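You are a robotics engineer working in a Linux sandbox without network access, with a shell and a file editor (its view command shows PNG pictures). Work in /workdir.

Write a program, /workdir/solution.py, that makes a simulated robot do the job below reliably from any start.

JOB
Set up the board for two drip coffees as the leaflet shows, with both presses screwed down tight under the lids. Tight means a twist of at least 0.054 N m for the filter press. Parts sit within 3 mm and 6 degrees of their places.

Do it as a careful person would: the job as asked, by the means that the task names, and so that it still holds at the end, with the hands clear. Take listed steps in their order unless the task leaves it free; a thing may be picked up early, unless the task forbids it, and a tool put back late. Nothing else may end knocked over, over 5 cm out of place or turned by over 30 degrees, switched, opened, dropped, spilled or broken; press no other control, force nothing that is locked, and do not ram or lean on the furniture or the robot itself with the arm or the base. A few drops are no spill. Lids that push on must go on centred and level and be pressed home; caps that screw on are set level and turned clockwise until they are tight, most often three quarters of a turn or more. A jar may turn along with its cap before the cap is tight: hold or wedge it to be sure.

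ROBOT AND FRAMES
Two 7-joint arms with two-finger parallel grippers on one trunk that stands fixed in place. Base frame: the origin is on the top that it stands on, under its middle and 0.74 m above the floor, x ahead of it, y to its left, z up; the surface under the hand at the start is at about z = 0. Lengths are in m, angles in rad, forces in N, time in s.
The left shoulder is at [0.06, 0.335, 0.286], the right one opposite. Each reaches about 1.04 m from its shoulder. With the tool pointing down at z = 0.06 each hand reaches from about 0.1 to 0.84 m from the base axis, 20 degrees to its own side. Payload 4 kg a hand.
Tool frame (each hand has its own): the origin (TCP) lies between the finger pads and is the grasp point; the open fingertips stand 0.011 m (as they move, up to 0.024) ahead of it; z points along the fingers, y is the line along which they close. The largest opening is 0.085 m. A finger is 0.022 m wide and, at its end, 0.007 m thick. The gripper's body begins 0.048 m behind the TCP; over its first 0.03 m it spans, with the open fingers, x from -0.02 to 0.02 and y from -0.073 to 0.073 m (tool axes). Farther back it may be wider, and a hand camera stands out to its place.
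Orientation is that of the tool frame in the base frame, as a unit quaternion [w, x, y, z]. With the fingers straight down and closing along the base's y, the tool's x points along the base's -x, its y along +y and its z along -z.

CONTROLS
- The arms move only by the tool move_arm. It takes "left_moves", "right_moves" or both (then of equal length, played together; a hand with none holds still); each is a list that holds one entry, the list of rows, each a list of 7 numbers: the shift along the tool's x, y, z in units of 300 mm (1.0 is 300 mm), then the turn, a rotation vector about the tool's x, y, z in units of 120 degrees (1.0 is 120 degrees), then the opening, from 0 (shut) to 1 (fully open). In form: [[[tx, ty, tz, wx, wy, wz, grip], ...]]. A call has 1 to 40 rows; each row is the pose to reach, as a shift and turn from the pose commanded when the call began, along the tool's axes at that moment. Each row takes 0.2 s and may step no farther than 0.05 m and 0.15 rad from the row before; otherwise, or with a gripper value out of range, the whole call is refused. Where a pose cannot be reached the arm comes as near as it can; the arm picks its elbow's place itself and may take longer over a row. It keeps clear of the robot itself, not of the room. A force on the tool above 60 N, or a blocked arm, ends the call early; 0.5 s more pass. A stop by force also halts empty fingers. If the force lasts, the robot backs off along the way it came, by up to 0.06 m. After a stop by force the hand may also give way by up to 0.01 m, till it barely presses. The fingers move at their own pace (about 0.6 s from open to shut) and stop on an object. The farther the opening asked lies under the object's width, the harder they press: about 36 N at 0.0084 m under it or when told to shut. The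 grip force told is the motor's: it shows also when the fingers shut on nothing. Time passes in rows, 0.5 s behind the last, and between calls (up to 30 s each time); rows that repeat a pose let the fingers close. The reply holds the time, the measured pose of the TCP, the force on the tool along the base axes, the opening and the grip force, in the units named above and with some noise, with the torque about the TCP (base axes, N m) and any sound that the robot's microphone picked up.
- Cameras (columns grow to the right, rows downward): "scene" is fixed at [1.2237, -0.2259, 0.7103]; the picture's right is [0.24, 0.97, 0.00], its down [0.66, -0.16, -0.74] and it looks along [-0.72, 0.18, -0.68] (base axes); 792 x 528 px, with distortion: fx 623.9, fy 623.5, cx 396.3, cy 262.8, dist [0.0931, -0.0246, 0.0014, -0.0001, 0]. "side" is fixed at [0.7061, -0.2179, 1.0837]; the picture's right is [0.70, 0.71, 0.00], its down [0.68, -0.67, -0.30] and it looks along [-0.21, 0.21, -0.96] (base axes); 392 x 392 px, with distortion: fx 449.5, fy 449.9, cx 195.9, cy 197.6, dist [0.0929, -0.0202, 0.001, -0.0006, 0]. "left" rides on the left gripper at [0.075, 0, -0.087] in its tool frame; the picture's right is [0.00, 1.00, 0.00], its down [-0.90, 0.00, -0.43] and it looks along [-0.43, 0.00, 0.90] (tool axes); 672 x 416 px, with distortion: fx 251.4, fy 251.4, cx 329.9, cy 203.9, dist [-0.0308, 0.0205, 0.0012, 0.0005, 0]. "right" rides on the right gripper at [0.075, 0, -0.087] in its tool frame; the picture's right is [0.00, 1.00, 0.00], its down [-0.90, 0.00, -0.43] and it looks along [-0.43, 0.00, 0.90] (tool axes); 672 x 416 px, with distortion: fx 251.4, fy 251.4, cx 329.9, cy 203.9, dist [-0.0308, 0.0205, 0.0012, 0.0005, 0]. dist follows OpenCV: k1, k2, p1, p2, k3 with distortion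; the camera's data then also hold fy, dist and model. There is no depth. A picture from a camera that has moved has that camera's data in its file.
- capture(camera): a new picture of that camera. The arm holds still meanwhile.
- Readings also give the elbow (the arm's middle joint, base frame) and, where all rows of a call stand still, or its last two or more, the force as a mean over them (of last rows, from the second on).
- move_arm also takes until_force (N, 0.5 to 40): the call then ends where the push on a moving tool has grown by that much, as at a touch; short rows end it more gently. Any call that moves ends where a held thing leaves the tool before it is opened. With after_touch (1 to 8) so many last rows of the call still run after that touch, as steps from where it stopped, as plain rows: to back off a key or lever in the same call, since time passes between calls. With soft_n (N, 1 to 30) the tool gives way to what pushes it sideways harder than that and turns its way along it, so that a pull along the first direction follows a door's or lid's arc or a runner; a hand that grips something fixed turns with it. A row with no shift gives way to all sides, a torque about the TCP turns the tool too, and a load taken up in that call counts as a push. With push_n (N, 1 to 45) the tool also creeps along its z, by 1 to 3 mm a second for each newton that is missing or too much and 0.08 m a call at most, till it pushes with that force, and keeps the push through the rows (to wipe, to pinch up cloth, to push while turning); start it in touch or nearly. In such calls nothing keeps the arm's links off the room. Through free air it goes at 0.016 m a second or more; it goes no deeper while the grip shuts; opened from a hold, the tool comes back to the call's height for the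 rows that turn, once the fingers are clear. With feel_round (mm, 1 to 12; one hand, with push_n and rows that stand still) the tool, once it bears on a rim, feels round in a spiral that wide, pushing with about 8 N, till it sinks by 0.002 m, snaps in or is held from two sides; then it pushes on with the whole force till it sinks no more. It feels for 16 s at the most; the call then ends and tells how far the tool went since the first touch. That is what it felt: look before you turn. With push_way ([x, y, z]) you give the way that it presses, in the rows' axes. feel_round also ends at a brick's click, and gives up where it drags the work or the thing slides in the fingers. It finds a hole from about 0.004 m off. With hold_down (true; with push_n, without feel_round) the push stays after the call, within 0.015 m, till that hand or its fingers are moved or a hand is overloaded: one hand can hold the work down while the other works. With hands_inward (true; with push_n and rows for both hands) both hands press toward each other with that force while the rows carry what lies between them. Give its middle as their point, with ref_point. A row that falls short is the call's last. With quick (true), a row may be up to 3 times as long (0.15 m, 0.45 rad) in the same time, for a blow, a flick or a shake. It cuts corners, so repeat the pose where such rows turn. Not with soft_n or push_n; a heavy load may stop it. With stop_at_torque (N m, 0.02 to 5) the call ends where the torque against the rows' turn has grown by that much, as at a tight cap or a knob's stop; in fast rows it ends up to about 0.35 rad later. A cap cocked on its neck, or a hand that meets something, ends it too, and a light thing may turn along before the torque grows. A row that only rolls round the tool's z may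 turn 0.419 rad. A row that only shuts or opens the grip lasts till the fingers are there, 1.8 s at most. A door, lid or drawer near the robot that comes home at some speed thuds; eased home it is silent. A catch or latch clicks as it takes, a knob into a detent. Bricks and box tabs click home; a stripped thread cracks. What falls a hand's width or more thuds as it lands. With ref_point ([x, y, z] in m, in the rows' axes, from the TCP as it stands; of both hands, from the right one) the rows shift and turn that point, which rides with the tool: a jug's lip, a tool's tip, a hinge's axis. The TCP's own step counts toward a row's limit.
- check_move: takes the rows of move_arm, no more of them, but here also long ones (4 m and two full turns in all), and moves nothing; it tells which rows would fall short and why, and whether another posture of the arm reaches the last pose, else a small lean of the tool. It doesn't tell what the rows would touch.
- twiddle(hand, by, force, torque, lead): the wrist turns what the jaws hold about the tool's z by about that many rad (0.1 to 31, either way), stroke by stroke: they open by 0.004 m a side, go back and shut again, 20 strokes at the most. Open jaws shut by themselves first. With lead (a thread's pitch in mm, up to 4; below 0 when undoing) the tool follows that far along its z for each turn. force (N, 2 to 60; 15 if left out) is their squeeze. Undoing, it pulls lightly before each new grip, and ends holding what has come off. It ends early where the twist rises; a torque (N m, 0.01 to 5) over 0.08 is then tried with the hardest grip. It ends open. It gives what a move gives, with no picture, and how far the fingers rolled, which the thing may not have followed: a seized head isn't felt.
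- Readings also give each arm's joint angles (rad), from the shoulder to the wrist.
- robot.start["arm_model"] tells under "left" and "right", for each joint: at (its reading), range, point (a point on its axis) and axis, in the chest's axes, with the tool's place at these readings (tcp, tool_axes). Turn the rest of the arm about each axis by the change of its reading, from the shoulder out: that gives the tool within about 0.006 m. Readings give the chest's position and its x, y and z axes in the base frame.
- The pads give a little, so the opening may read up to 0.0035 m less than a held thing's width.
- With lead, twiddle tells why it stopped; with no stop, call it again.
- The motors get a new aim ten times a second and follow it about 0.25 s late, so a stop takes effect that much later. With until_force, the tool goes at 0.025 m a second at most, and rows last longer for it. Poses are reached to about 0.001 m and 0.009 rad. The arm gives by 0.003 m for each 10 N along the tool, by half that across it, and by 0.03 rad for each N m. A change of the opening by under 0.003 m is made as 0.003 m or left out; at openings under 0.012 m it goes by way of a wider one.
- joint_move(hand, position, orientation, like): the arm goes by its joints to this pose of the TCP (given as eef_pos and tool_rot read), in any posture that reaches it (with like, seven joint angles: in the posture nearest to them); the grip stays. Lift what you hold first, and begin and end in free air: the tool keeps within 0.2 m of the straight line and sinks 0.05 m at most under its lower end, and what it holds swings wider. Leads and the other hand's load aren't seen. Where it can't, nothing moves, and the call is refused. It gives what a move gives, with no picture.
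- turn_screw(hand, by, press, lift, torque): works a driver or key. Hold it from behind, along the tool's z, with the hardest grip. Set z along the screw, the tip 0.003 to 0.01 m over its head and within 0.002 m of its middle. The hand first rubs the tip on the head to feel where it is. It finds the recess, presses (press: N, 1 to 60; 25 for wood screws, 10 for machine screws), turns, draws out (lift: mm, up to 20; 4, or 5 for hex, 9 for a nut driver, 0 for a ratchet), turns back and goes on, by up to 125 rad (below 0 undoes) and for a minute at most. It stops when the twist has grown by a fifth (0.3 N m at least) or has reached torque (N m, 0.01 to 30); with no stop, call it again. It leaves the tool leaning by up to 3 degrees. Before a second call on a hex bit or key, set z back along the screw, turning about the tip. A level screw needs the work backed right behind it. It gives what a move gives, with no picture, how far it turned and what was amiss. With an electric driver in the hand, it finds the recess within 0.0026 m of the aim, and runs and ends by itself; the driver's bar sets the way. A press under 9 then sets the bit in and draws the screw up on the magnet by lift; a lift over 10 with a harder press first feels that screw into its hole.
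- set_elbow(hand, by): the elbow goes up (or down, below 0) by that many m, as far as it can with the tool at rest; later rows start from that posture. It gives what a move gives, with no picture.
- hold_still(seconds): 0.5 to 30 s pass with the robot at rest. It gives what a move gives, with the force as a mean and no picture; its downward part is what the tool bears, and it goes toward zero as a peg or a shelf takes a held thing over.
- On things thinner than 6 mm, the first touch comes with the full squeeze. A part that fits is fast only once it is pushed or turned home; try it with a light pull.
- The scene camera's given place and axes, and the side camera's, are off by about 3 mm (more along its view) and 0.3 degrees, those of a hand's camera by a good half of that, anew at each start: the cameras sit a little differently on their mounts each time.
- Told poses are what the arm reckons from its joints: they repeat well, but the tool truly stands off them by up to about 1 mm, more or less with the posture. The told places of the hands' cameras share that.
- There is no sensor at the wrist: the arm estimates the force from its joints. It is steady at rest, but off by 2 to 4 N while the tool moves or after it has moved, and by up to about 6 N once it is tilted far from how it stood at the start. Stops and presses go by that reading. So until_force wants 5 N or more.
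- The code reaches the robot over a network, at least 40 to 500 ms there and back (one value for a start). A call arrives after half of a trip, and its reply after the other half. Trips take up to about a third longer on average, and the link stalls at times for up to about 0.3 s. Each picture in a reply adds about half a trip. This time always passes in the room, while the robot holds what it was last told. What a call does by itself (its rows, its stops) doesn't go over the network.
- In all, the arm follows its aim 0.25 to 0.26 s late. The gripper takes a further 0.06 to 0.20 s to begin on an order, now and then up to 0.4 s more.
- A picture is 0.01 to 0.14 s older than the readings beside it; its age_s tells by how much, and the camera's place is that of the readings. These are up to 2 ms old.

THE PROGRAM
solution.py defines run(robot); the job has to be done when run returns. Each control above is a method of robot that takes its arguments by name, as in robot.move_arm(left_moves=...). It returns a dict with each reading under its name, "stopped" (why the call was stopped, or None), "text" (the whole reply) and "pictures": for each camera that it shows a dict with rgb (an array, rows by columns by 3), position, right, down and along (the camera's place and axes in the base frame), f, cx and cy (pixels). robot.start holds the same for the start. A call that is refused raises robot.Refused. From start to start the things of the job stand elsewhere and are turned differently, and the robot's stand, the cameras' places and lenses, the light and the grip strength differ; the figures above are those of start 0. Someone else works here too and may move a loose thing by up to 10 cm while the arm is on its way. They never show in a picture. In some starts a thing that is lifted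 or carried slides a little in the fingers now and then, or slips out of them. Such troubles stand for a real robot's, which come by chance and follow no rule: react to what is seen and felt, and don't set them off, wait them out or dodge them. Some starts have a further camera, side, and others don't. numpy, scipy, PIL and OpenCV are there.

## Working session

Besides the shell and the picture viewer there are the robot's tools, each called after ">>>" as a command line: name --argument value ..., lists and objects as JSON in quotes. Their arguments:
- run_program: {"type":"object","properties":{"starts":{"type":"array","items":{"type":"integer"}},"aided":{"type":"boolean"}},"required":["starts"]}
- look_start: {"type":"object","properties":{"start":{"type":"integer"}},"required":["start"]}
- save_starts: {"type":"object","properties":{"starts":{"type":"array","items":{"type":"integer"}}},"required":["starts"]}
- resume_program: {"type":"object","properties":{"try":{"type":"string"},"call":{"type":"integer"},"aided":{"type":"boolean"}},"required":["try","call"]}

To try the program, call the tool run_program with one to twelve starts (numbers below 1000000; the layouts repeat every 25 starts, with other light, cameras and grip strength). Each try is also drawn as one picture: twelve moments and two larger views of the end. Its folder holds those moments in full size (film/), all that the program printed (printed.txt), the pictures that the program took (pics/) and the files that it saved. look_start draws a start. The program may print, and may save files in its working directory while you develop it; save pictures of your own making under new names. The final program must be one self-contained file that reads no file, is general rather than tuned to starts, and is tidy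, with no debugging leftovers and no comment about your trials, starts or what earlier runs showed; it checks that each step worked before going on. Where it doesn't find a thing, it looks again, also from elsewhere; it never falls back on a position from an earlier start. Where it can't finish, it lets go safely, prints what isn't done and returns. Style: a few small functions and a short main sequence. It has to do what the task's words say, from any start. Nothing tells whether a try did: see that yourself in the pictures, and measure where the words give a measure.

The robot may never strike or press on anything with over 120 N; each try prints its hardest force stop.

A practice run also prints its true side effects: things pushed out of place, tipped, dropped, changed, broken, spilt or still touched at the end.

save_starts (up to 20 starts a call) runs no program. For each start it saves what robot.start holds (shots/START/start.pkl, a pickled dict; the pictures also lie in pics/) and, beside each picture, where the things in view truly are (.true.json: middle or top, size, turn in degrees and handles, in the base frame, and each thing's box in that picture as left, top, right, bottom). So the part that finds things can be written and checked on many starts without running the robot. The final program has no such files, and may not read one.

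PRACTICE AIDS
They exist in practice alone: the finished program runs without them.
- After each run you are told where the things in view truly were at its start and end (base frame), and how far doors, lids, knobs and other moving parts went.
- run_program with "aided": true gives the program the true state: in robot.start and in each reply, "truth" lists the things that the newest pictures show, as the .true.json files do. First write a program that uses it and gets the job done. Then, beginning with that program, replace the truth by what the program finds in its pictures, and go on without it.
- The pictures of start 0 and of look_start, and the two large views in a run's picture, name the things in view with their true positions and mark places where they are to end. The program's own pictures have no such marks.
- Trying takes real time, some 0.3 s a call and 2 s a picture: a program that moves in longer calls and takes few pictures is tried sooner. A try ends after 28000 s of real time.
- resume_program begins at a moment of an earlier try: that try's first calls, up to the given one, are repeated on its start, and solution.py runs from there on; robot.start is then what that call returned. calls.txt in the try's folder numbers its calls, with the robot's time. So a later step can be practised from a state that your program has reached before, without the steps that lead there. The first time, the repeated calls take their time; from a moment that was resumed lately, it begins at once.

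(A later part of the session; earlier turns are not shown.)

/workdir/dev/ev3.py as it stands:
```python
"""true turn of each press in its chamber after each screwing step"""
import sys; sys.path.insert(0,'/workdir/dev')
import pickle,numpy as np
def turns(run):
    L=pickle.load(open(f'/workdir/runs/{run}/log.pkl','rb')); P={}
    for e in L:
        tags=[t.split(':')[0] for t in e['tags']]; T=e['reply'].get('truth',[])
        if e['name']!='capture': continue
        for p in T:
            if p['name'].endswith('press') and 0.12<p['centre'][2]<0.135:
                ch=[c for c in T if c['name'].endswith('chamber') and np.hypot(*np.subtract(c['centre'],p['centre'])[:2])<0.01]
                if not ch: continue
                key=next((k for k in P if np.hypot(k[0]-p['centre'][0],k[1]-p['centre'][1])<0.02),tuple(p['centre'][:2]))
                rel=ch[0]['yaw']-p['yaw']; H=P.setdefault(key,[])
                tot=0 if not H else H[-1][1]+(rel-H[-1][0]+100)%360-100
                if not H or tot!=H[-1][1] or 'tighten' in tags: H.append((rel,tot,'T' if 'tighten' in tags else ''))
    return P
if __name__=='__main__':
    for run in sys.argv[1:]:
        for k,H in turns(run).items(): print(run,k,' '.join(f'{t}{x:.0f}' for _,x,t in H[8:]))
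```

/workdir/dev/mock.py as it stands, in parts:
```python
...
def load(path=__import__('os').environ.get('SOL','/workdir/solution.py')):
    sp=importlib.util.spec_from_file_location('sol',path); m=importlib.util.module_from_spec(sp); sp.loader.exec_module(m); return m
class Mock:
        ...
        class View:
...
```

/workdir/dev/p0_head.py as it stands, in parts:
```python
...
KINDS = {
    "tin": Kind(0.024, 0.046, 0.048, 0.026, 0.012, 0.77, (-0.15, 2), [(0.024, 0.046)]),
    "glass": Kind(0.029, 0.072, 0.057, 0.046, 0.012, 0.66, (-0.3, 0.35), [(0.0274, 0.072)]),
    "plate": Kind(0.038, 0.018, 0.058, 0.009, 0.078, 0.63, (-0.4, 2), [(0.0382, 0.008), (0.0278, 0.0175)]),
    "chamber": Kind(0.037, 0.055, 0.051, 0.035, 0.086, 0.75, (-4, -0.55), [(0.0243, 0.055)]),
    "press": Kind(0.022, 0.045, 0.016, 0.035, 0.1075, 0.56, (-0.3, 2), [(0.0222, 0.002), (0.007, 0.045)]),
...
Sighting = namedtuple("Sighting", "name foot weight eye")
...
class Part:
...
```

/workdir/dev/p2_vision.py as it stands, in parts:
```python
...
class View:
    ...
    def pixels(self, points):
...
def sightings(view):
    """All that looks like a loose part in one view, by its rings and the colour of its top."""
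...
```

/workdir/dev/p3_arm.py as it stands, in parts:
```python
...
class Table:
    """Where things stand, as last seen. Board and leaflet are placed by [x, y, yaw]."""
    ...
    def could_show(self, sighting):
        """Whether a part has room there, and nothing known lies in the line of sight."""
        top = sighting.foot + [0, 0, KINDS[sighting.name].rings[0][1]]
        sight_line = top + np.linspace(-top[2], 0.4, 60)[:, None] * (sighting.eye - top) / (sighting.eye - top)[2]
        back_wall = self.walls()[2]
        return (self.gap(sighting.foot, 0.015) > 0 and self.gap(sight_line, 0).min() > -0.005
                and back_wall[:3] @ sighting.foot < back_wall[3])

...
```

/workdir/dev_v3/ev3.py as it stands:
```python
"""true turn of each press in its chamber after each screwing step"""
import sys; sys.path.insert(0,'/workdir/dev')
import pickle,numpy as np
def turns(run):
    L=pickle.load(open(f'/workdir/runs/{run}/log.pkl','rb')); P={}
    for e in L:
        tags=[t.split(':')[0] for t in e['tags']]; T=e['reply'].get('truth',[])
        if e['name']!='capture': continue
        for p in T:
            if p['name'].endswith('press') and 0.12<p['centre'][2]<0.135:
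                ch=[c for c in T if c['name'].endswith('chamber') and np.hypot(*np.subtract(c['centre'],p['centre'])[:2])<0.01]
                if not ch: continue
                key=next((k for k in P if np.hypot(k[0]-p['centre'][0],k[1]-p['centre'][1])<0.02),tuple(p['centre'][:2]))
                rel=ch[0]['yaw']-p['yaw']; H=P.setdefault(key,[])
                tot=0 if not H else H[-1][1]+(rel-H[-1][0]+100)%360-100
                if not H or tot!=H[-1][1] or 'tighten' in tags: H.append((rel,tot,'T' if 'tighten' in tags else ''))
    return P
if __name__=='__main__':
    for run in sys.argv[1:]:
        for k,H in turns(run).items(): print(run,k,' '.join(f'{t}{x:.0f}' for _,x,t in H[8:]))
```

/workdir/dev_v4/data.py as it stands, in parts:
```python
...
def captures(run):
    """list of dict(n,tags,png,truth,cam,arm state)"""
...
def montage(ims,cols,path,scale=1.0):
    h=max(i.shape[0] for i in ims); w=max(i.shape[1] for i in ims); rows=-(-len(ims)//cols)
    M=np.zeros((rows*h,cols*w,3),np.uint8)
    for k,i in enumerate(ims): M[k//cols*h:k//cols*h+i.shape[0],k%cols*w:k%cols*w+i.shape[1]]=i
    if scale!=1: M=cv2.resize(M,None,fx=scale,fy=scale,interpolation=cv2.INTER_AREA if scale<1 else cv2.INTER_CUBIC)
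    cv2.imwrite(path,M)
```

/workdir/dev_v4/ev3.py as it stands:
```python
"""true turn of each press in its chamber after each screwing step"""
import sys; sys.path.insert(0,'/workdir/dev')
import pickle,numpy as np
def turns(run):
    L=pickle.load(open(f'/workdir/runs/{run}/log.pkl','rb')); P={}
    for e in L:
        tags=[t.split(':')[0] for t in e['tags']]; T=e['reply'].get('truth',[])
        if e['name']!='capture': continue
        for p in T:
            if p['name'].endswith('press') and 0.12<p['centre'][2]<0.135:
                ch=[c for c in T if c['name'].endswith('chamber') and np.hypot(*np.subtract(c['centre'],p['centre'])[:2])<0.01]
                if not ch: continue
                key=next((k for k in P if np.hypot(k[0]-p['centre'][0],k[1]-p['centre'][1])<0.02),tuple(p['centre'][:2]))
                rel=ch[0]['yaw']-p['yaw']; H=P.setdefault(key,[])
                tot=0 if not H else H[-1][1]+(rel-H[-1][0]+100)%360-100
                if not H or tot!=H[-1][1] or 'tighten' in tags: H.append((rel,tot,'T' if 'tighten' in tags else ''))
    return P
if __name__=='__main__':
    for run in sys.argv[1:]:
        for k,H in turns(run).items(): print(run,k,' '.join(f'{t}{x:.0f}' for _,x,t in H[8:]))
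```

```bash
cd /workdir; python3 dev/ev3.py 029_start{45,46,47,48,49,51,54,61,63,64} 2>&1 | cut -c1-200; python3 dev/lg.py 029_start53 578 592 -q | cut -c1-250; grep -n "survey\|Trouble\|fallen" runs/029_start53/full.txt | head -20 | cut -c1-150; python3 dev/lg.py 029_start44 1615 1624 -q | cut -c1-250; python3 - <<'E'
import pickle
L=pickle.load(open('/workdir/runs/029_start61/log.pkl','rb'))
for i,e in enumerate(L):
    if e['name']=='set_elbow':
        a,b=L[i-1]['reply'],e['reply']; print(e['n'],[ (a['right_'+k],b['right_'+k]) for k in('eef_pos','elbow')],a['right_joint angles'][2],b['right_joint angles'][2],round(b['time_s']-a['time_s'],1),b['stopped'])
print(e['reply']['text'] if 0 else [e for e in L if e['name']=='set_elbow'][0]['reply']['text'][:400])
E
```

```text
029_start45 (0.618, 0.203) 1079 1213 1348 1403 1412 1419 1420 1419 T1431 1430 T1440 T1440
029_start45 (0.473, 0.115) 1081 1215 1350 1412 1417 1421 T1439
029_start46 (0.181, 0.257) 779 875 976 1072 1166 1262 1362 1413 1418 1419 T1440 T1440
029_start46 (0.197, 0.087) 1085 1221 1357 1414 1419 1422 1423 T1440
029_start47 (0.552, -0.12) 1084 1216 1352 1416 1423 T1440 1439 T1440
029_start47 (0.423, -0.231) 1083 1219 1355 1415 1419 1420 T1440 1441
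029_start48 (0.409, -0.057) 1084 1220 1355 1416 1419 T1440 T1440
029_start48 (0.579, -0.048) 1080 1216 1351 1415 1417 1418 T1440
029_start49 (0.571, -0.21) 1079 1214 1349 1415 1419 1418 T1439 1440 T1440
029_start49 (0.409, -0.159) 1086 1222 1358 1415 1423 T1440
029_start51 (0.426, -0.097) 1083 1217 1353 1412 1418 1419 T1440 1439 T1439
029_start51 (0.593, -0.129) 1081 1217 1350 1410 1420 T1439 1440
029_start54 (0.525, -0.137) 1083 1216 1351 1413 1418 T1440 T1440
029_start54 (0.356, -0.129) 1086 1222 1358 1417 1425 1424 T1440
029_start61 (0.377, -0.138) 1078 1212 1348 1411 1419 1421 1420 T1440 T1440
029_start61 (0.545, -0.122) 1081 1217 1352 1413 1422 1421 1422 T1440
029_start63 (0.464, 0.058) 1082 1218 1353 1418 1420 T1440 1441 T1441
029_start63 (0.633, 0.046) 1088 1224 1360 1416 1419 T1441
029_start64 (0.536, -0.238) 1084 1220 1354 1415 1419 T1440 T1440
029_start64 (0.561, -0.069) 1086 1222 1357 1414 1417 T1440 1439
578 899.4 grip approach pick fetch persist r [ 0.6713 -0.1715  0.1498] h14.6 t0.0 r-0.1 F [1.1, 0.6, 0.3] w 0.0382 0.1 q [ 0.24  0.9  -0.02  0.95  0.02  1.29 -0.01]  
579     capture look approach pick fetch persist press:[0.672, -0.171, 0.023],28.0,0
580 901.0 pick fetch persist r [ 0.6734 -0.1706  0.1347] h14.6 t0.1 r-0.1 F [-0.7, 0.3, -0.2] w 0.0382 0.0 q [ 0.24  0.92 -0.02  0.96  0.02  1.26 -0.01]  
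581 904.8 pick fetch persist r [ 0.6738 -0.171   0.0599] h14.6 t0.0 r-0.1 F [1.0, 0.1, -0.3] w 0.0382 0.0 q [ 0.24  1.   -0.02  1.04  0.02  1.1  -0.01] {'until_force': 10} 
582     capture look pick fetch persist press:[0.672, -0.171, 0.023],28.0,0
583 906.8 grip pick fetch persist r [ 0.6738 -0.171   0.0598] h14.6 t0.0 r-0.1 F [0.9, 0.1, -0.2] w 0.0156 26.1 q [ 0.24  1.   -0.02  1.04  0.02  1.1  -0.01]  
584 908.6 pick fetch persist r [ 0.6732 -0.1708  0.1451] h14.6 t0.1 r-0.1 F [0.0, 0.7, -0.8] w 0.0 18.7 q [ 0.24  0.91 -0.02  0.95  0.02  1.28 -0.01]  STOP
585 909.9 grip free_hands persist <module> r [ 0.6733 -0.171   0.1449] h14.6 t0.0 r-0.1 F [-0.3, 0.7, -0.6] w 0.0148 0.0 q [ 0.24  0.91 -0.02  0.95  0.02  1.28 -0.01]  
586 911.1 free_hands persist <module> r [ 0.6729 -0.171   0.1957] h14.6 t0.1 r-0.1 F [-0.7, -0.4, -1.3] w 0.0148 0.0 q [ 0.24  0.87 -0.02  0.86  0.02  1.41 -0.  ]  
587     joint_move swing follow travel rest travel ov 
588     joint_move swing follow travel rest travel ov 
590     joint_move swing follow travel overlook surve 
591     joint_move swing follow travel overlook surve 
2:survey 8 ch1.0 li0.9 pr0.9 li0.7 ch0.7 pl0.7 ti0.7 gl0.6 gl0.6 pr0.6 pl0.4
39:Trouble: the right arm was stopped on its way
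40:survey 8 li0.9 li0.8 pr0.1
41:missed Part(name='press', foot=array([-0.10948871,  0.0655993 ,  0.        ]), yaw=0.0, fallen=False, slot=None, turned=0.0, strained=0.0)
42:Trouble: the right arm finds no way
43:survey 8 li0.8 li0.8 pr0.1
44:missed Part(name='press', foot=array([-0.1098461 ,  0.06389169,  0.        ]), yaw=0.0, fallen=False, slot=None, turned=0.0, strained=0.0)
45:Trouble: the right arm finds no way
46:survey 8 li0.8 li0.8 pr0.1
47:missed Part(name='press', foot=array([-0.10937153,  0.06445786,  0.        ]), yaw=0.0, fallen=False, slot=None, turned=0.0, strained=0.0)
48:Trouble: the right arm finds no way
49:survey 8 li0.9 li0.7 pr0.1
50:missed Part(name='press', foot=array([-0.10989174,  0.06449804,  0.        ]), yaw=0.0, fallen=False, slot=None, turned=0.0, strained=0.0)
51:Trouble: the right arm finds no way
52:survey 8 li0.9 li0.8 pr0.1
53:missed Part(name='press', foot=array([-0.10943485,  0.06409555,  0.        ]), yaw=0.0, fallen=False, slot=None, turned=0.0, strained=0.0)
54:Trouble: the right arm finds no way
55:survey 8 li0.9 li0.8 pr0.1
56:missed Part(name='press', foot=array([-0.10985568,  0.06476927,  0.        ]), yaw=0.0, fallen=False, slot=None, turned=0.0, strained=0.0)
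57:Trouble: the right arm finds no way
1615     joint_move swing follow travel overlook exami 
1616 2408.1 follow travel overlook examine r [ 0.8532 -0.2671  0.1503] h-31.2 t26.1 r-0.2 F [-2.1, -0.3, 0.9] w 0.0851 0.3 q [ 0.2   1.11  0.03  0.59  0.31  1.1  -0.83]  
1618     capture look overlook examine survey persi 
1619 2410.3 hop travel overlook examine r [ 0.8478 -0.2849  0.1479] h3.3 t25.9 r-0.1 F [-1.0, 0.3, 0.0] w 0.0851 0.1 q [-0.04  1.01 -0.26  0.86  0.28  0.85 -0.13]  
1621     capture look overlook examine survey persi 
1622 2413.1 hop travel overlook examine r [ 0.8506 -0.2783  0.1492] h24.9 t25.7 r0.6 F [-0.7, -0.6, 0.2] w 0.0851 0.1 q [-0.14  1.08 -0.44  0.76  0.26  0.94  0.33]  STOP
1623 2414.2 follow travel overlook examine r [ 0.8507 -0.2779  0.1804] h24.9 t25.7 r0.6 F [-1.2, -0.2, 0.7] w 0.0851 0.1 q [-0.13  1.05 -0.45  0.7   0.25  1.01  0.34]  
1624     joint_move swing follow travel overlook exami 
355 [([0.3766, -0.1384, 0.1928], [0.3768, -0.1387, 0.1924]), ([0.1301, -0.214, 0.6841], [0.148, -0.248, 0.689])] 0.688 0.326 1.6 None
396 [([0.3767, -0.1389, 0.1919], [0.3769, -0.1392, 0.1915]), ([0.1261, -0.206, 0.6819], [0.1381, -0.2279, 0.687])] 0.763 0.543 1.4 None
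410 [([0.3767, -0.1387, 0.1919], [0.3768, -0.1389, 0.192]), ([0.1329, -0.2162, 0.684], [0.1528, -0.2551, 0.6889])] 0.649 0.23 1.7 None
514 [([0.3763, -0.1403, 0.1981], [0.3764, -0.1402, 0.1982]), ([0.1269, -0.216, 0.6851], [0.144, -0.2489, 0.6901])] 0.709 0.349 1.7 None
640 [([0.546, -0.1221, 0.1923], [0.5461, -0.122, 0.1923]), ([0.2612, -0.1781, 0.6228], [0.268, -0.2, 0.628])] 0.473 0.309 1.2 None
696 [([0.5456, -0.1218, 0.1915], [0.5461, -0.1219, 0.1917]), ([0.26, -0.176, 0.623], [0.269, -0.202, 0.628])] 0.475 0.286 1.2 None
time_s: 475.6
left_eef_pos: [0.6393, 0.3292, 0.8662]
left_tool_rot: [0.0, 0.707, -0.001, 0.707]
left_force: [3.5, 1.3, -0.5]
left_ft_torque: [-0.13, 0.2, -0.2]
left_gripper_width: 0.0703
left_gripper_force: 0.0
left_joint angles: [0.353, -0.012, 0.349, 1.049, 0.005, 0.534, 0.003]
left_elbow: [0.0588, 0.336, 0.7068]
right_eef_pos: [0.3768, -0.1387, 0.1924]
right_tool_rot: [-0.001, 0.946, -0.324, 0.
```

View /workdir/runs/029_start47/film.png

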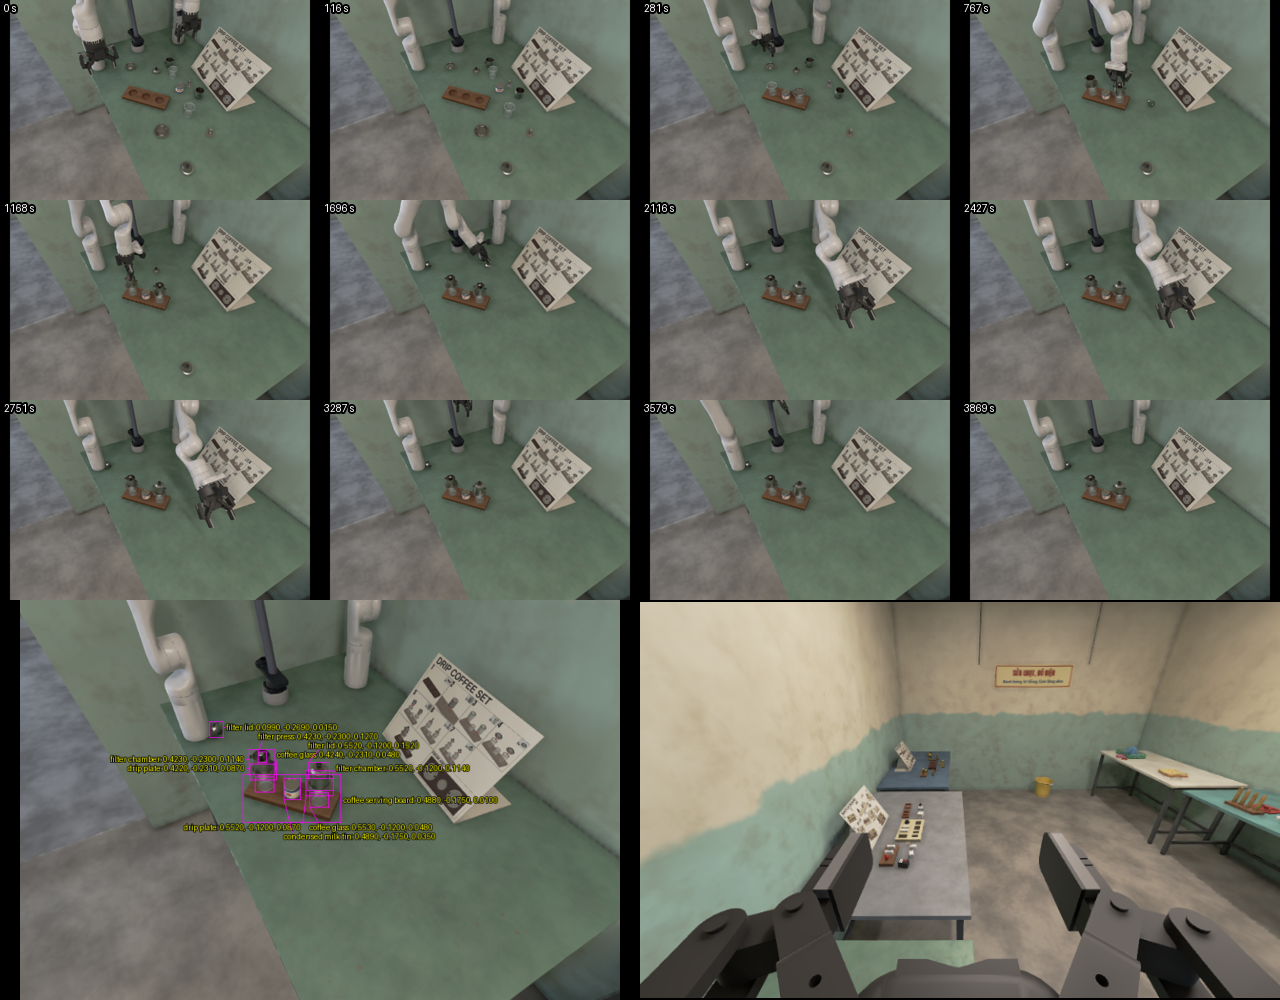

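```bash
cd /workdir; cat > dev/slips.py <<'E'
import pickle,glob,sys,numpy as np
for f in sorted(glob.glob('/workdir/runs/%s/log.pkl'%(sys.argv[1] if len(sys.argv)>1 else '0[23]*'))):
    L=pickle.load(open(f,'rb')); tg=None
    for i,e in enumerate(L):
        r=e['reply']; tags=[t.split(':')[0] for t in e['tags']]
        if tags[:2]==['grip','pick']: tg=r.get('time_s'); pg=i
        if 'held thing left' in r.get('text',''):
            h=e['side'][0] if e['side'] else e['kw']['hand']; p=np.array(r[h+'_eef_pos'])
            T0=[t for t in L[pg]['reply'].get('truth',[])]; g=np.array(L[pg]['reply'][h+'_eef_pos'])
            if not T0: continue
            held=min((t for t in T0 if 'board' not in t['name']),key=lambda t:np.hypot(*(np.array(t['centre'][:2])-g[:2])))
            others=[np.array(t['centre']) for t in T0 if t['name']==held['name'] and t is not held]
            allo=[np.array(t['centre']) for x in L[max(0,pg-200):pg] for t in x['reply'].get('truth',[]) if t['name']==held['name'] and np.linalg.norm(np.array(t['centre'])-held['centre'])>0.02]
            end=None
            for x in L[i+3:i+50]:
                for t in x['reply'].get('truth',[]):
                    if t['name']==held['name'] and all(np.linalg.norm(np.array(t['centre'])-o)>0.004 for o in allo[-30:]) and end is None: end=t
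            print(f.split('/')[-2],e['n'],held['name'].split()[-1],[t for t in tags if t not in('move','go')][:3],'dt %.1f'%(r['time_s']-tg),'from',g.round(2),'at',p.round(2),'->',end and (end['centre'],end['tilt'],round(float(np.hypot(*(np.array(end['centre'][:2])-p[:2]))),2)))
E
python3 dev/slips.py | cut -c1-200; ls runs/*/log.pkl | wc -l
```

```text
022_start12 78 tin ['swing', 'follow', 'travel'] dt 4.2 from [0.61 0.23 0.05] at [0.56 0.17 0.18] -> ([0.582, 0.211, 0.023], 0, 0.04)
022_start12 221 plate ['lower', 'set_aside', 'fetch'] dt 8.6 from [0.23 0.16 0.03] at [ 0.18 -0.09  0.06] -> ([0.179, -0.089, 0.009], 0, 0.0)
022_start15 84 tin ['swing', 'follow', 'travel'] dt 6.5 from [0.64 0.24 0.05] at [0.44 0.05 0.18] -> ([0.449, 0.01, 0.023], 0, 0.05)
022_start15 318 chamber ['pick', 'fetch', 'install'] dt 2.2 from [ 0.18 -0.11  0.06] at [ 0.18 -0.11  0.14] -> ([0.175, -0.111, 0.028], 0, 0.0)
022_start15 370 chamber ['swing', 'follow', 'travel'] dt 7.2 from [ 0.17 -0.11  0.06] at [0.22 0.02 0.21] -> ([0.262, -0.03, 0.028], 0, 0.07)
022_start15 451 chamber ['follow', 'travel', 'set_aside'] dt 10.0 from [0.67 0.54 0.06] at [0.44 0.05 0.15] -> ([0.404, 0.092, 0.028], 0, 0.05)
022_start2 222 plate ['swing', 'follow', 'travel'] dt 4.0 from [0.83 0.22 0.03] at [0.82 0.2  0.18] -> ([0.806, 0.218, 0.009], 0, 0.03)
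022_start21 529 press ['follow', 'travel', 'rest'] dt 272.6 from [0.36 0.2  0.06] at [0.19 0.24 0.18] -> ([0.18, 0.256, 0.128], 0, 0.01)
022_start7 212 plate ['pick', 'fetch', 'install'] dt 2.3 from [ 0.19 -0.1   0.03] at [ 0.19 -0.1   0.1 ] -> ([0.19, -0.101, 0.009], 0, 0.0)
022_start8 293 chamber ['pick', 'fetch', 'install'] dt 1.9 from [ 0.18 -0.    0.06] at [ 0.18 -0.    0.15] -> ([0.116, -0.01, 0.028], 0, 0.06)
022_start8 397 chamber ['swing', 'follow', 'travel'] dt 7.0 from [ 0.28 -0.06  0.06] at [ 0.38 -0.01  0.3 ] -> ([0.369, -0.01, 0.028], 0, 0.01)
022_start9 429 press ['follow', 'travel', 'rest'] dt 151.8 from [-0.01  0.18  0.06] at [0.21 0.1  0.18] -> ([0.196, 0.106, 0.128], 0, 0.01)
025_start1 1134 lid ['pick', 'fetch', 'install'] dt 1.6 from [0.28 0.04 0.05] at [0.28 0.04 0.12] -> ([0.251, 0.011, 0.015], 129, 0.04)
026_start12 281 plate ['pick', 'fetch', 'install'] dt 1.6 from [0.49 0.22 0.03] at [0.49 0.22 0.11] -> ([0.489, 0.222, 0.009], 0, 0.0)
026_start18 171 glass ['pick', 'fetch', 'install'] dt 1.9 from [0.23 0.48 0.07] at [0.23 0.48 0.15] -> ([0.249, 0.397, 0.026], 86, 0.08)
026_start21 258 plate ['pick', 'fetch', 'install'] dt 2.0 from [ 0.26 -0.38  0.03] at [ 0.26 -0.38  0.12] -> ([0.258, -0.382, 0.009], 0, 0.01)
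026_start21 484 chamber ['swing', 'follow', 'travel'] dt 4.5 from [0.36 0.3  0.06] at [0.33 0.28 0.25] -> ([0.579, 0.294, 0.028], 0, 0.25)
026_start7 84 tin ['pick', 'fetch', 'install'] dt 1.7 from [ 0.75 -0.06  0.05] at [ 0.75 -0.06  0.12] -> ([0.753, -0.068, 0.023], 0, 0.01)
026_start8 92 tin ['put_down', 'seat', 'install'] dt 7.3 from [ 0.46 -0.05  0.05] at [0.5  0.14 0.1 ] -> ([0.496, 0.143, 0.035], 0, 0.0)
027_start34 117 lid ['swing', 'follow', 'travel'] dt 5.3 from [ 0.65 -0.1   0.05] at [ 0.63 -0.11  0.12] -> ([0.637, -0.003, 0.015], 129, 0.11)
027_start42 133 lid ['swing', 'follow', 'travel'] dt 13.6 from [ 0.39 -0.27  0.05] at [ 0.29 -0.52  0.18] -> ([0.279, -0.205, -0.725], 129, 0.31)
028_start25 143 lid ['pick', 'topple', '_run'] dt 1.5 from [0.09 0.13 0.05] at [0.09 0.13 0.14] -> ([0.08, 0.146, 0.017], 0, 0.02)
029_start44 89 tin ['put_down', 'set_aside', 'fetch'] dt 12.9 from [0.72 0.05 0.05] at [0.27 0.04 0.07] -> ([0.285, 0.042, 0.023], 0, 0.01)
029_start44 300 chamber ['follow', 'travel', 'set_aside'] dt 2.7 from [0.98 0.1  0.07] at [0.98 0.1  0.17] -> ([0.929, 0.083, 0.028], 0, 0.06)
029_start44 354 chamber ['swing', 'follow', 'travel'] dt 11.4 from [0.92 0.08 0.07] at [ 0.14 -0.16  0.25] -> ([0.148, -0.023, 0.025], 90, 0.14)
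029_start47 384 press ['swing', 'follow', 'travel'] dt 3.9 from [0.52 0.11 0.06] at [0.54 0.01 0.22] -> ([0.649, 0.027, 0.015], 108, 0.11)
029_start47 524 press ['put_down', 'set_aside', 'fetch'] dt 14.1 from [ 0.85 -0.    0.06] at [0.18 0.09 0.08] -> ([0.184, 0.096, 0.023], 0, 0.01)
029_start47 1051 lid ['swing', 'follow', 'travel'] dt 5.7 from [ 0.3  -0.    0.05] at [ 0.5  -0.14  0.28] -> ([0.099, -0.269, 0.015], 129, 0.42)
029_start49 113 glass ['pick', 'fetch', 'install'] dt 1.8 from [0.47 0.04 0.07] at [0.47 0.04 0.16] -> ([0.446, 0.112, 0.026], 86, 0.08)
029_start49 304 glass ['pick', 'fetch', 'install'] dt 1.8 from [0.44 0.12 0.04] at [0.44 0.12 0.13] -> ([0.432, 0.147, 0.026], 86, 0.03)
029_start53 584 press ['pick', 'fetch', 'install'] dt 1.8 from [ 0.67 -0.17  0.06] at [ 0.67 -0.17  0.15] -> ([0.701, -0.125, 0.015], 108, 0.05)
029_start63 89 tin ['put_down', 'seat', 'install'] dt 11.1 from [ 0.41 -0.13  0.05] at [0.55 0.05 0.1 ] -> ([0.549, 0.052, 0.035], 0, 0.0)
029_start63 243 plate ['pick', 'fetch', 'install'] dt 2.3 from [0.82 0.14 0.03] at [0.82 0.14 0.12] -> ([0.828, 0.142, 0.009], 0, 0.01)
029_start63 298 plate ['follow', 'travel', 'set_aside'] dt 11.8 from [0.83 0.14 0.03] at [0.41 0.22 0.12] -> ([0.405, 0.209, 0.009], 0, 0.02)
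61
```

```bash
cd /workdir; for f in runs/02[6-9]*/full.txt; do grep -m1 "^survey 8" $f; done | tr ' ' '\n' | grep -E '^[a-z]{2}[0-9]' | sed 's/^..//' | sort | uniq -c | head -6; grep -h "^missed" runs/029*/full.txt | cut -c1-90 | grep -v "0.109" | head -20; grep -n "Trouble\|lowered lid" runs/029_start49/full.txt runs/029_start51/full.txt | cut -c1-120
```

```text
      1 0.1
      9 0.2
     17 0.3
     36 0.4
     51 0.5
     60 0.6
missed Part(name='chamber', foot=array([0.29379164, 0.10320163, 0.        ]), yaw=np.float
missed Part(name='press', foot=array([0.17394974, 0.09711789, 0.        ]), yaw=np.float64
missed Part(name='glass', foot=array([0.20746973, 0.12512233, 0.        ]), yaw=0.0, falle
missed Part(name='plate', foot=array([0.74920861, 0.11582517, 0.        ]), yaw=0.0, falle
missed Part(name='glass', foot=array([ 0.41882251, -0.03895279,  0.        ]), yaw=0.0, fa
runs/029_start49/full.txt:7:Trouble: the right arm was stopped on its way
runs/029_start49/full.txt:17:Trouble: the right arm was stopped on its way
runs/029_start49/full.txt:69:lowered lid -1 [ 0.7  0.2 -1. ] True
runs/029_start49/full.txt:72:lowered lid 1 [0.5 0.6 3.7] True
runs/029_start49/full.txt:73:Trouble: a lid did not go into its place
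runs/029_start49/full.txt:74:lowered lid None [-0.1 -0.1  4.9] True
runs/029_start49/full.txt:77:lowered lid 1 [ 0.5  0.5 -1.1] True
runs/029_start51/full.txt:53:lowered lid -1 [-0.1  0.2 -0.6] True
runs/029_start51/full.txt:55:lowered lid None [0.1 0.4 0.2] True
runs/029_start51/full.txt:57:lowered lid 1 [0.6 0.4 4.6] True
runs/029_start51/full.txt:58:Trouble: a lid did not go into its place
runs/029_start51/full.txt:59:lowered lid None [0.1 0.7 5.1] True
runs/029_start51/full.txt:62:lowered lid 1 [0.4 0.6 0.1] True
```

```bash
cd /workdir/dev; cat > t_c1.py <<'E'
from t_g1 import *
C=[c for c in captures('029_start44') if 'examine' in c['tags']]; G=[]
for c in C:
    for t in c['truth']:
        if 'chamber' in t['name'] and t['tilt']>30:
            v=S.View(load(c['png'])); px=v.pixels(np.array(t['centre']))
            if abs(px[0]-330)<150 and abs(px[1]-204)<100: G.append((c,v,t,px.round().astype(int)))
if __name__=='__main__':
    print(len(G),G[0][2],[g[0]['n'] for g in G])
    montage([cv2.resize(v.picture['rgb'][px[1]-55:px[1]+55,px[0]-55:px[0]+55,::-1],None,fx=3,fy=3,interpolation=cv2.INTER_CUBIC) for c,v,t,px in G[:8]],4,'/workdir/v/m.png')
E
python3 t_c1.py; grep -n "^survey\|^missed" ../runs/029_start44/full.txt | cut -c1-120 | head -12
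```

```text
18 {'name': 'filter chamber', 'centre': [0.148, -0.023, 0.025], 'size': [0.074, 0.051, 0.055], 'yaw': -21.0, 'tilt': 90, 'foot_top_z': [-0.01, 0.06]} [465, 470, 475, 685, 690, 695, 903, 908, 913, 1126, 1131, 1136, 1349, 1354, 1359, 1568, 1573, 1578]
2:survey 8 ch1.0 li0.8 gl0.7 gl0.7 ch0.7 pl0.6 pr0.5 pr0.4 li0.4 pl0.3 ti0.2
26:survey 8 li1.0 ch0.9 li0.7 pr0.6 pr0.4
29:survey 8 li1.0 li0.7 pr0.4 pr0.2
30:survey 16 li1.7 li1.6 pr1.2 pr0.6
31:survey 24 li2.8 li2.3 pr1.5 pr0.9
34:survey 8 li1.0 li0.7 pr0.5 pr0.2
35:survey 16 li1.9 li1.7 pr1.2 pr0.5
36:survey 24 li2.9 li2.3 pr1.6 pr0.8
38:survey 8 li1.0 li0.7 pr0.4 pr0.2
39:survey 16 li1.9 li1.7 pr1.2 pr0.4
40:survey 24 li2.9 li2.3 pr1.5 pr0.8
42:survey 8 li1.0 li0.8 pr0.5 pr0.2
```

View /workdir/v/m.png

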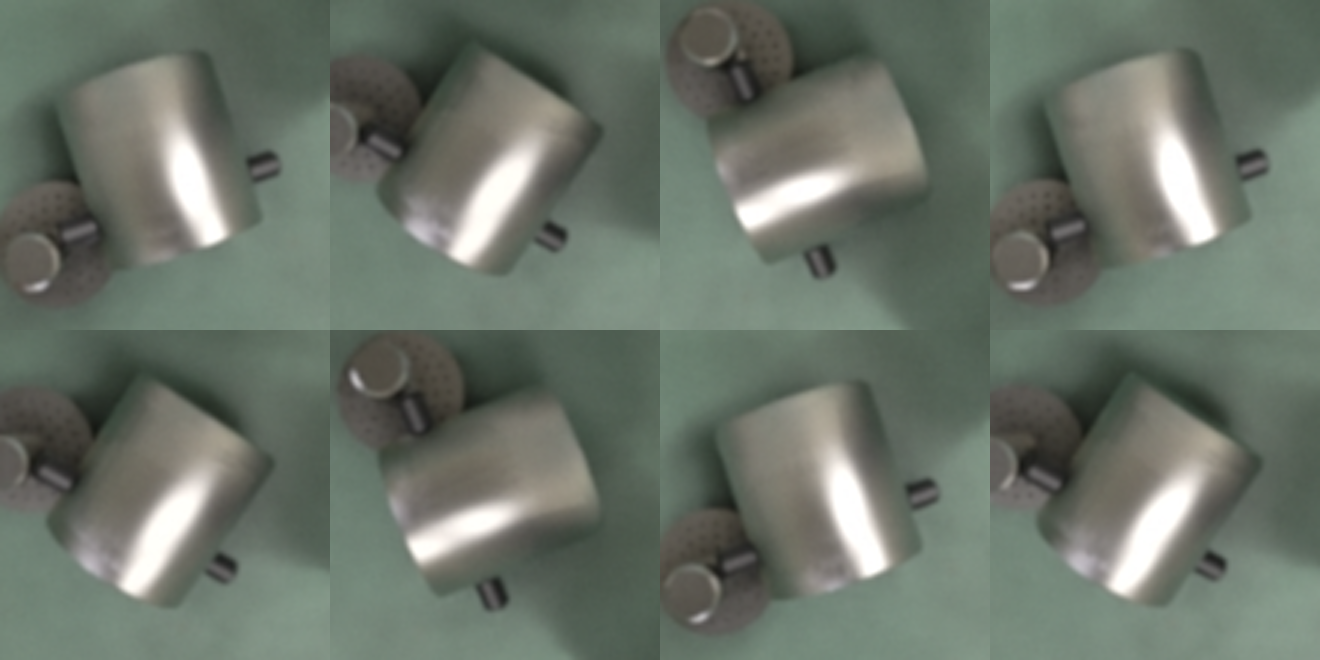

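```bash
cd /workdir/dev; cat > t_s1.py <<'E'
from t_g1 import *
import pickle
out={}
for run in sys.argv[2:]:
    C=[c for c in captures(run) if 'survey' in c['tags'] and 'examine' not in c['tags']]
    rounds=[]; cur=[]
    for c in C:
        if c['cam'] in('left','right'): cur.append(c)
        elif cur: rounds.append(cur); cur=[]
    R=[]
    for r in rounds[:4]:
        T={}
        for c in r:
            for t in c['truth']: T[t['name'],tuple(np.round(t['centre'],2))]=t
        R.append((r[0]['n'],r[-1]['n'],list(T.values()),[tuple(s) for c in r for s in S.sightings(S.View(load(c['png'])))]))
    out[run]=R
pickle.dump(out,open(sys.argv[1],'wb'))
E
(python3 t_s1.py /tmp/s1.pkl 028_start{25,27,30,32,34,35} 029_start{44,53,45,46,48} & python3 t_s1.py /tmp/s2.pkl 028_start{36,38,40,43} 029_start{47,49,63,51,54,61,64}; wait); cat > t_s2.py <<'E'
from t_g1 import *
import pickle
D={**pickle.load(open('/tmp/s1.pkl','rb')),**pickle.load(open('/tmp/s2.pkl','rb'))}
st={1:([],[]),2:([],[]),3:([],[])}
for run,R in D.items():
    seen=[]; k=0; last=-99
    for a,b,T,s in R:
        if a-last>14 or k==3: seen=[]; k=0
        last=b; k+=1; seen+=[S.Sighting(*x) for x in s]
        fix={t['name'].split()[-1]:np.array([*t['centre'][:2],np.radians(t['yaw'])]) for t in T}
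        tb=S.Table(fix['leaflet'],fix['board'],[np.zeros(3)]+[np.array(t['centre']) for t in T])
        for t in T:
            n=t['name'].split()[-1]
            if n in S.KINDS and t['tilt']<30:
                f=np.array(t['centre'])-[0,0,S.KINDS[n].height/2]; tb.parts.append(S.Part(n,f))
                if f[2]<0.005: st[k][0].append((round(sum(float(x.weight) for x in seen if x.name==n and np.hypot(*(x.foot-f)[:2])<0.01),2),n,run[-2:]))
        G=[x for x in seen if tb.could_show(x)]
        while G:
            sup=[sum(o.weight for o in G if o.name==x.name and np.linalg.norm(o.foot-x.foot)<0.01) for x in G]; x=G[int(np.argmax(sup))]
            near=[t['name'].split()[-1] for t in T if t['tilt']>30 and np.hypot(*(np.array(t['centre'])-x.foot)[:2])<0.05]
            st[k][1].append((round(float(max(sup)),2),x.name,run[-2:],x.foot[:2].round(2).tolist(),*near)); G=[o for o in G if o.name!=x.name or np.linalg.norm(o.foot-x.foot)>0.02]
for k,(a,b) in st.items(): print(k,len(a),'true',sorted(a)[:10],'\n  ghosts',len(b),sorted(b,reverse=True)[:10])
E
python3 t_s2.py
```

```text
1 374 true [(0.12, 'tin', '32'), (0.2, 'glass', '64'), (0.21, 'press', '43'), (0.22, 'press', '44'), (0.22, 'tin', '44'), (0.23, 'glass', '38'), (0.23, 'glass', '63'), (0.24, 'chamber', '46'), (0.25, 'plate', '34'), (0.25, 'plate', '34')] 
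  ghosts 4 [(0.29, 'chamber', '35', [0.91, -0.04], 'lid'), (0.14, 'lid', '35', [0.91, -0.05], 'lid'), (0.12, 'press', '53', [-0.11, 0.07]), (0.12, 'press', '53', [-0.11, 0.07])]
2 98 true [(0.44, 'press', '44'), (0.5, 'tin', '32'), (0.53, 'tin', '35'), (0.55, 'plate', '34'), (0.59, 'glass', '34'), (0.66, 'chamber', '25'), (0.7, 'plate', '32'), (0.7, 'tin', '30'), (0.71, 'tin', '38'), (0.74, 'lid', '25')] 
  ghosts 3 [(0.55, 'chamber', '35', [0.91, -0.04], 'lid'), (0.14, 'lid', '35', [0.91, -0.05], 'lid'), (0.11, 'press', '27', [-0.12, 0.06])]
3 86 true [(0.53, 'tin', '35'), (0.67, 'tin', '32'), (0.78, 'glass', '34'), (0.93, 'press', '27'), (0.97, 'lid', '34'), (0.98, 'plate', '34'), (1.11, 'tin', '25'), (1.11, 'tin', '38'), (1.19, 'plate', '32'), (1.19, 'press', '35')] 
  ghosts 3 [(0.81, 'chamber', '35', [0.91, -0.04], 'lid'), (0.35, 'lid', '35', [0.91, -0.05], 'lid'), (0.11, 'press', '27', [-0.12, 0.06])]
```

```bash
cd /workdir; grep -n "^survey\|^fallen\|^Trouble" runs/029_start47/full.txt | sed -n 8,34p | cut -c1-130; cd dev; python3 - <<'E'
from t_g1 import *
G=[]
for c in captures('029_start47'):
    if c['n']>1051 and c['n']<1300:
        v=S.View(load(c['png'])); p=np.array([0.099,-0.269,0.015]); px=v.pixels(p).round().astype(int)
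        if 55<px[0]<615 and 55<px[1]<360 and (p-v.position)@v.axes[:,2]>0:
            im=cv2.resize(v.picture['rgb'][px[1]-55:px[1]+55,px[0]-55:px[0]+55,::-1],None,fx=2,fy=2,interpolation=cv2.INTER_CUBIC); cv2.putText(im,f"{c['n']} {c['cam']} {c['tags'][2]}",(3,15),0,0.5,(0,255,255)); G.append(im)
montage(G[:18],6,'/workdir/v/m.png')
E
```

```text
66:survey 8 li0.7
67:survey 16 li1.1
68:survey 24 li1.5
69:fallen lid [ 0.113 -0.259  0.   ] [ 0.095 -0.277  4.251] 0.47 [0.53 0.43]
70:fallen lid [1.074 0.082 0.   ] [1.079 0.09  5.897] 0.08 [0.07 0.09]
71:fallen lid [1.015 0.01  0.   ] [1.006 0.027 4.602] 0.08 [0.09 0.08]
72:fallen lid [ 0.15  -0.223  0.   ] [ 0.112 -0.238  3.782] 0.12 [0.12 0.11]
74:fallen lid [ 0.97 -0.25  0.  ] [ 0.946 -0.215  2.264] 0.27 [0.35 0.22]
75:fallen lid [0.95  0.116 0.   ] [0.956 0.106 1.667] 0.05 [0.05 0.05]
77:fallen lid [0.252 0.271 0.   ] [0.25  0.274 1.228] 0.07 [0.06 0.08]
82:Trouble: there is no lid within reach
83:survey 8 
84:survey 16 
85:survey 24 
86:fallen lid [ 0.113 -0.259  0.   ] [ 0.095 -0.277  4.247] 0.48 [0.53 0.45]
87:fallen lid [1.066 0.083 0.   ] [1.081 0.098 5.806] 0.07 [0.06 0.09]
88:fallen lid [ 0.978 -0.252  0.   ] [ 0.963 -0.27   5.735] 0.07 [0.07 0.07]
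89:fallen lid [1.015 0.01  0.   ] [1.008 0.028 4.547] 0.08 [0.11 0.07]
90:fallen lid [0.95  0.116 0.   ] [0.962 0.106 1.478] 0.05 [0.05 0.05]
91:fallen lid [0.213 0.22  0.   ] [0.184 0.227 4.038] 0.06 [0.06 0.07]
92:fallen lid [0.364 0.086 0.   ] [0.34  0.101 4.65 ] 0.03 [0.04 0.03]
93:Trouble: there is no lid within reach
94:survey 8 
95:survey 16 
96:survey 24 
97:fallen lid [ 0.104 -0.26   0.   ] [ 0.095 -0.277  4.253] 0.47 [0.54 0.43]
99:fallen lid [ 0.97  -0.249  0.   ] [ 0.964 -0.274  5.796] 0.07 [0.07 0.07]
```

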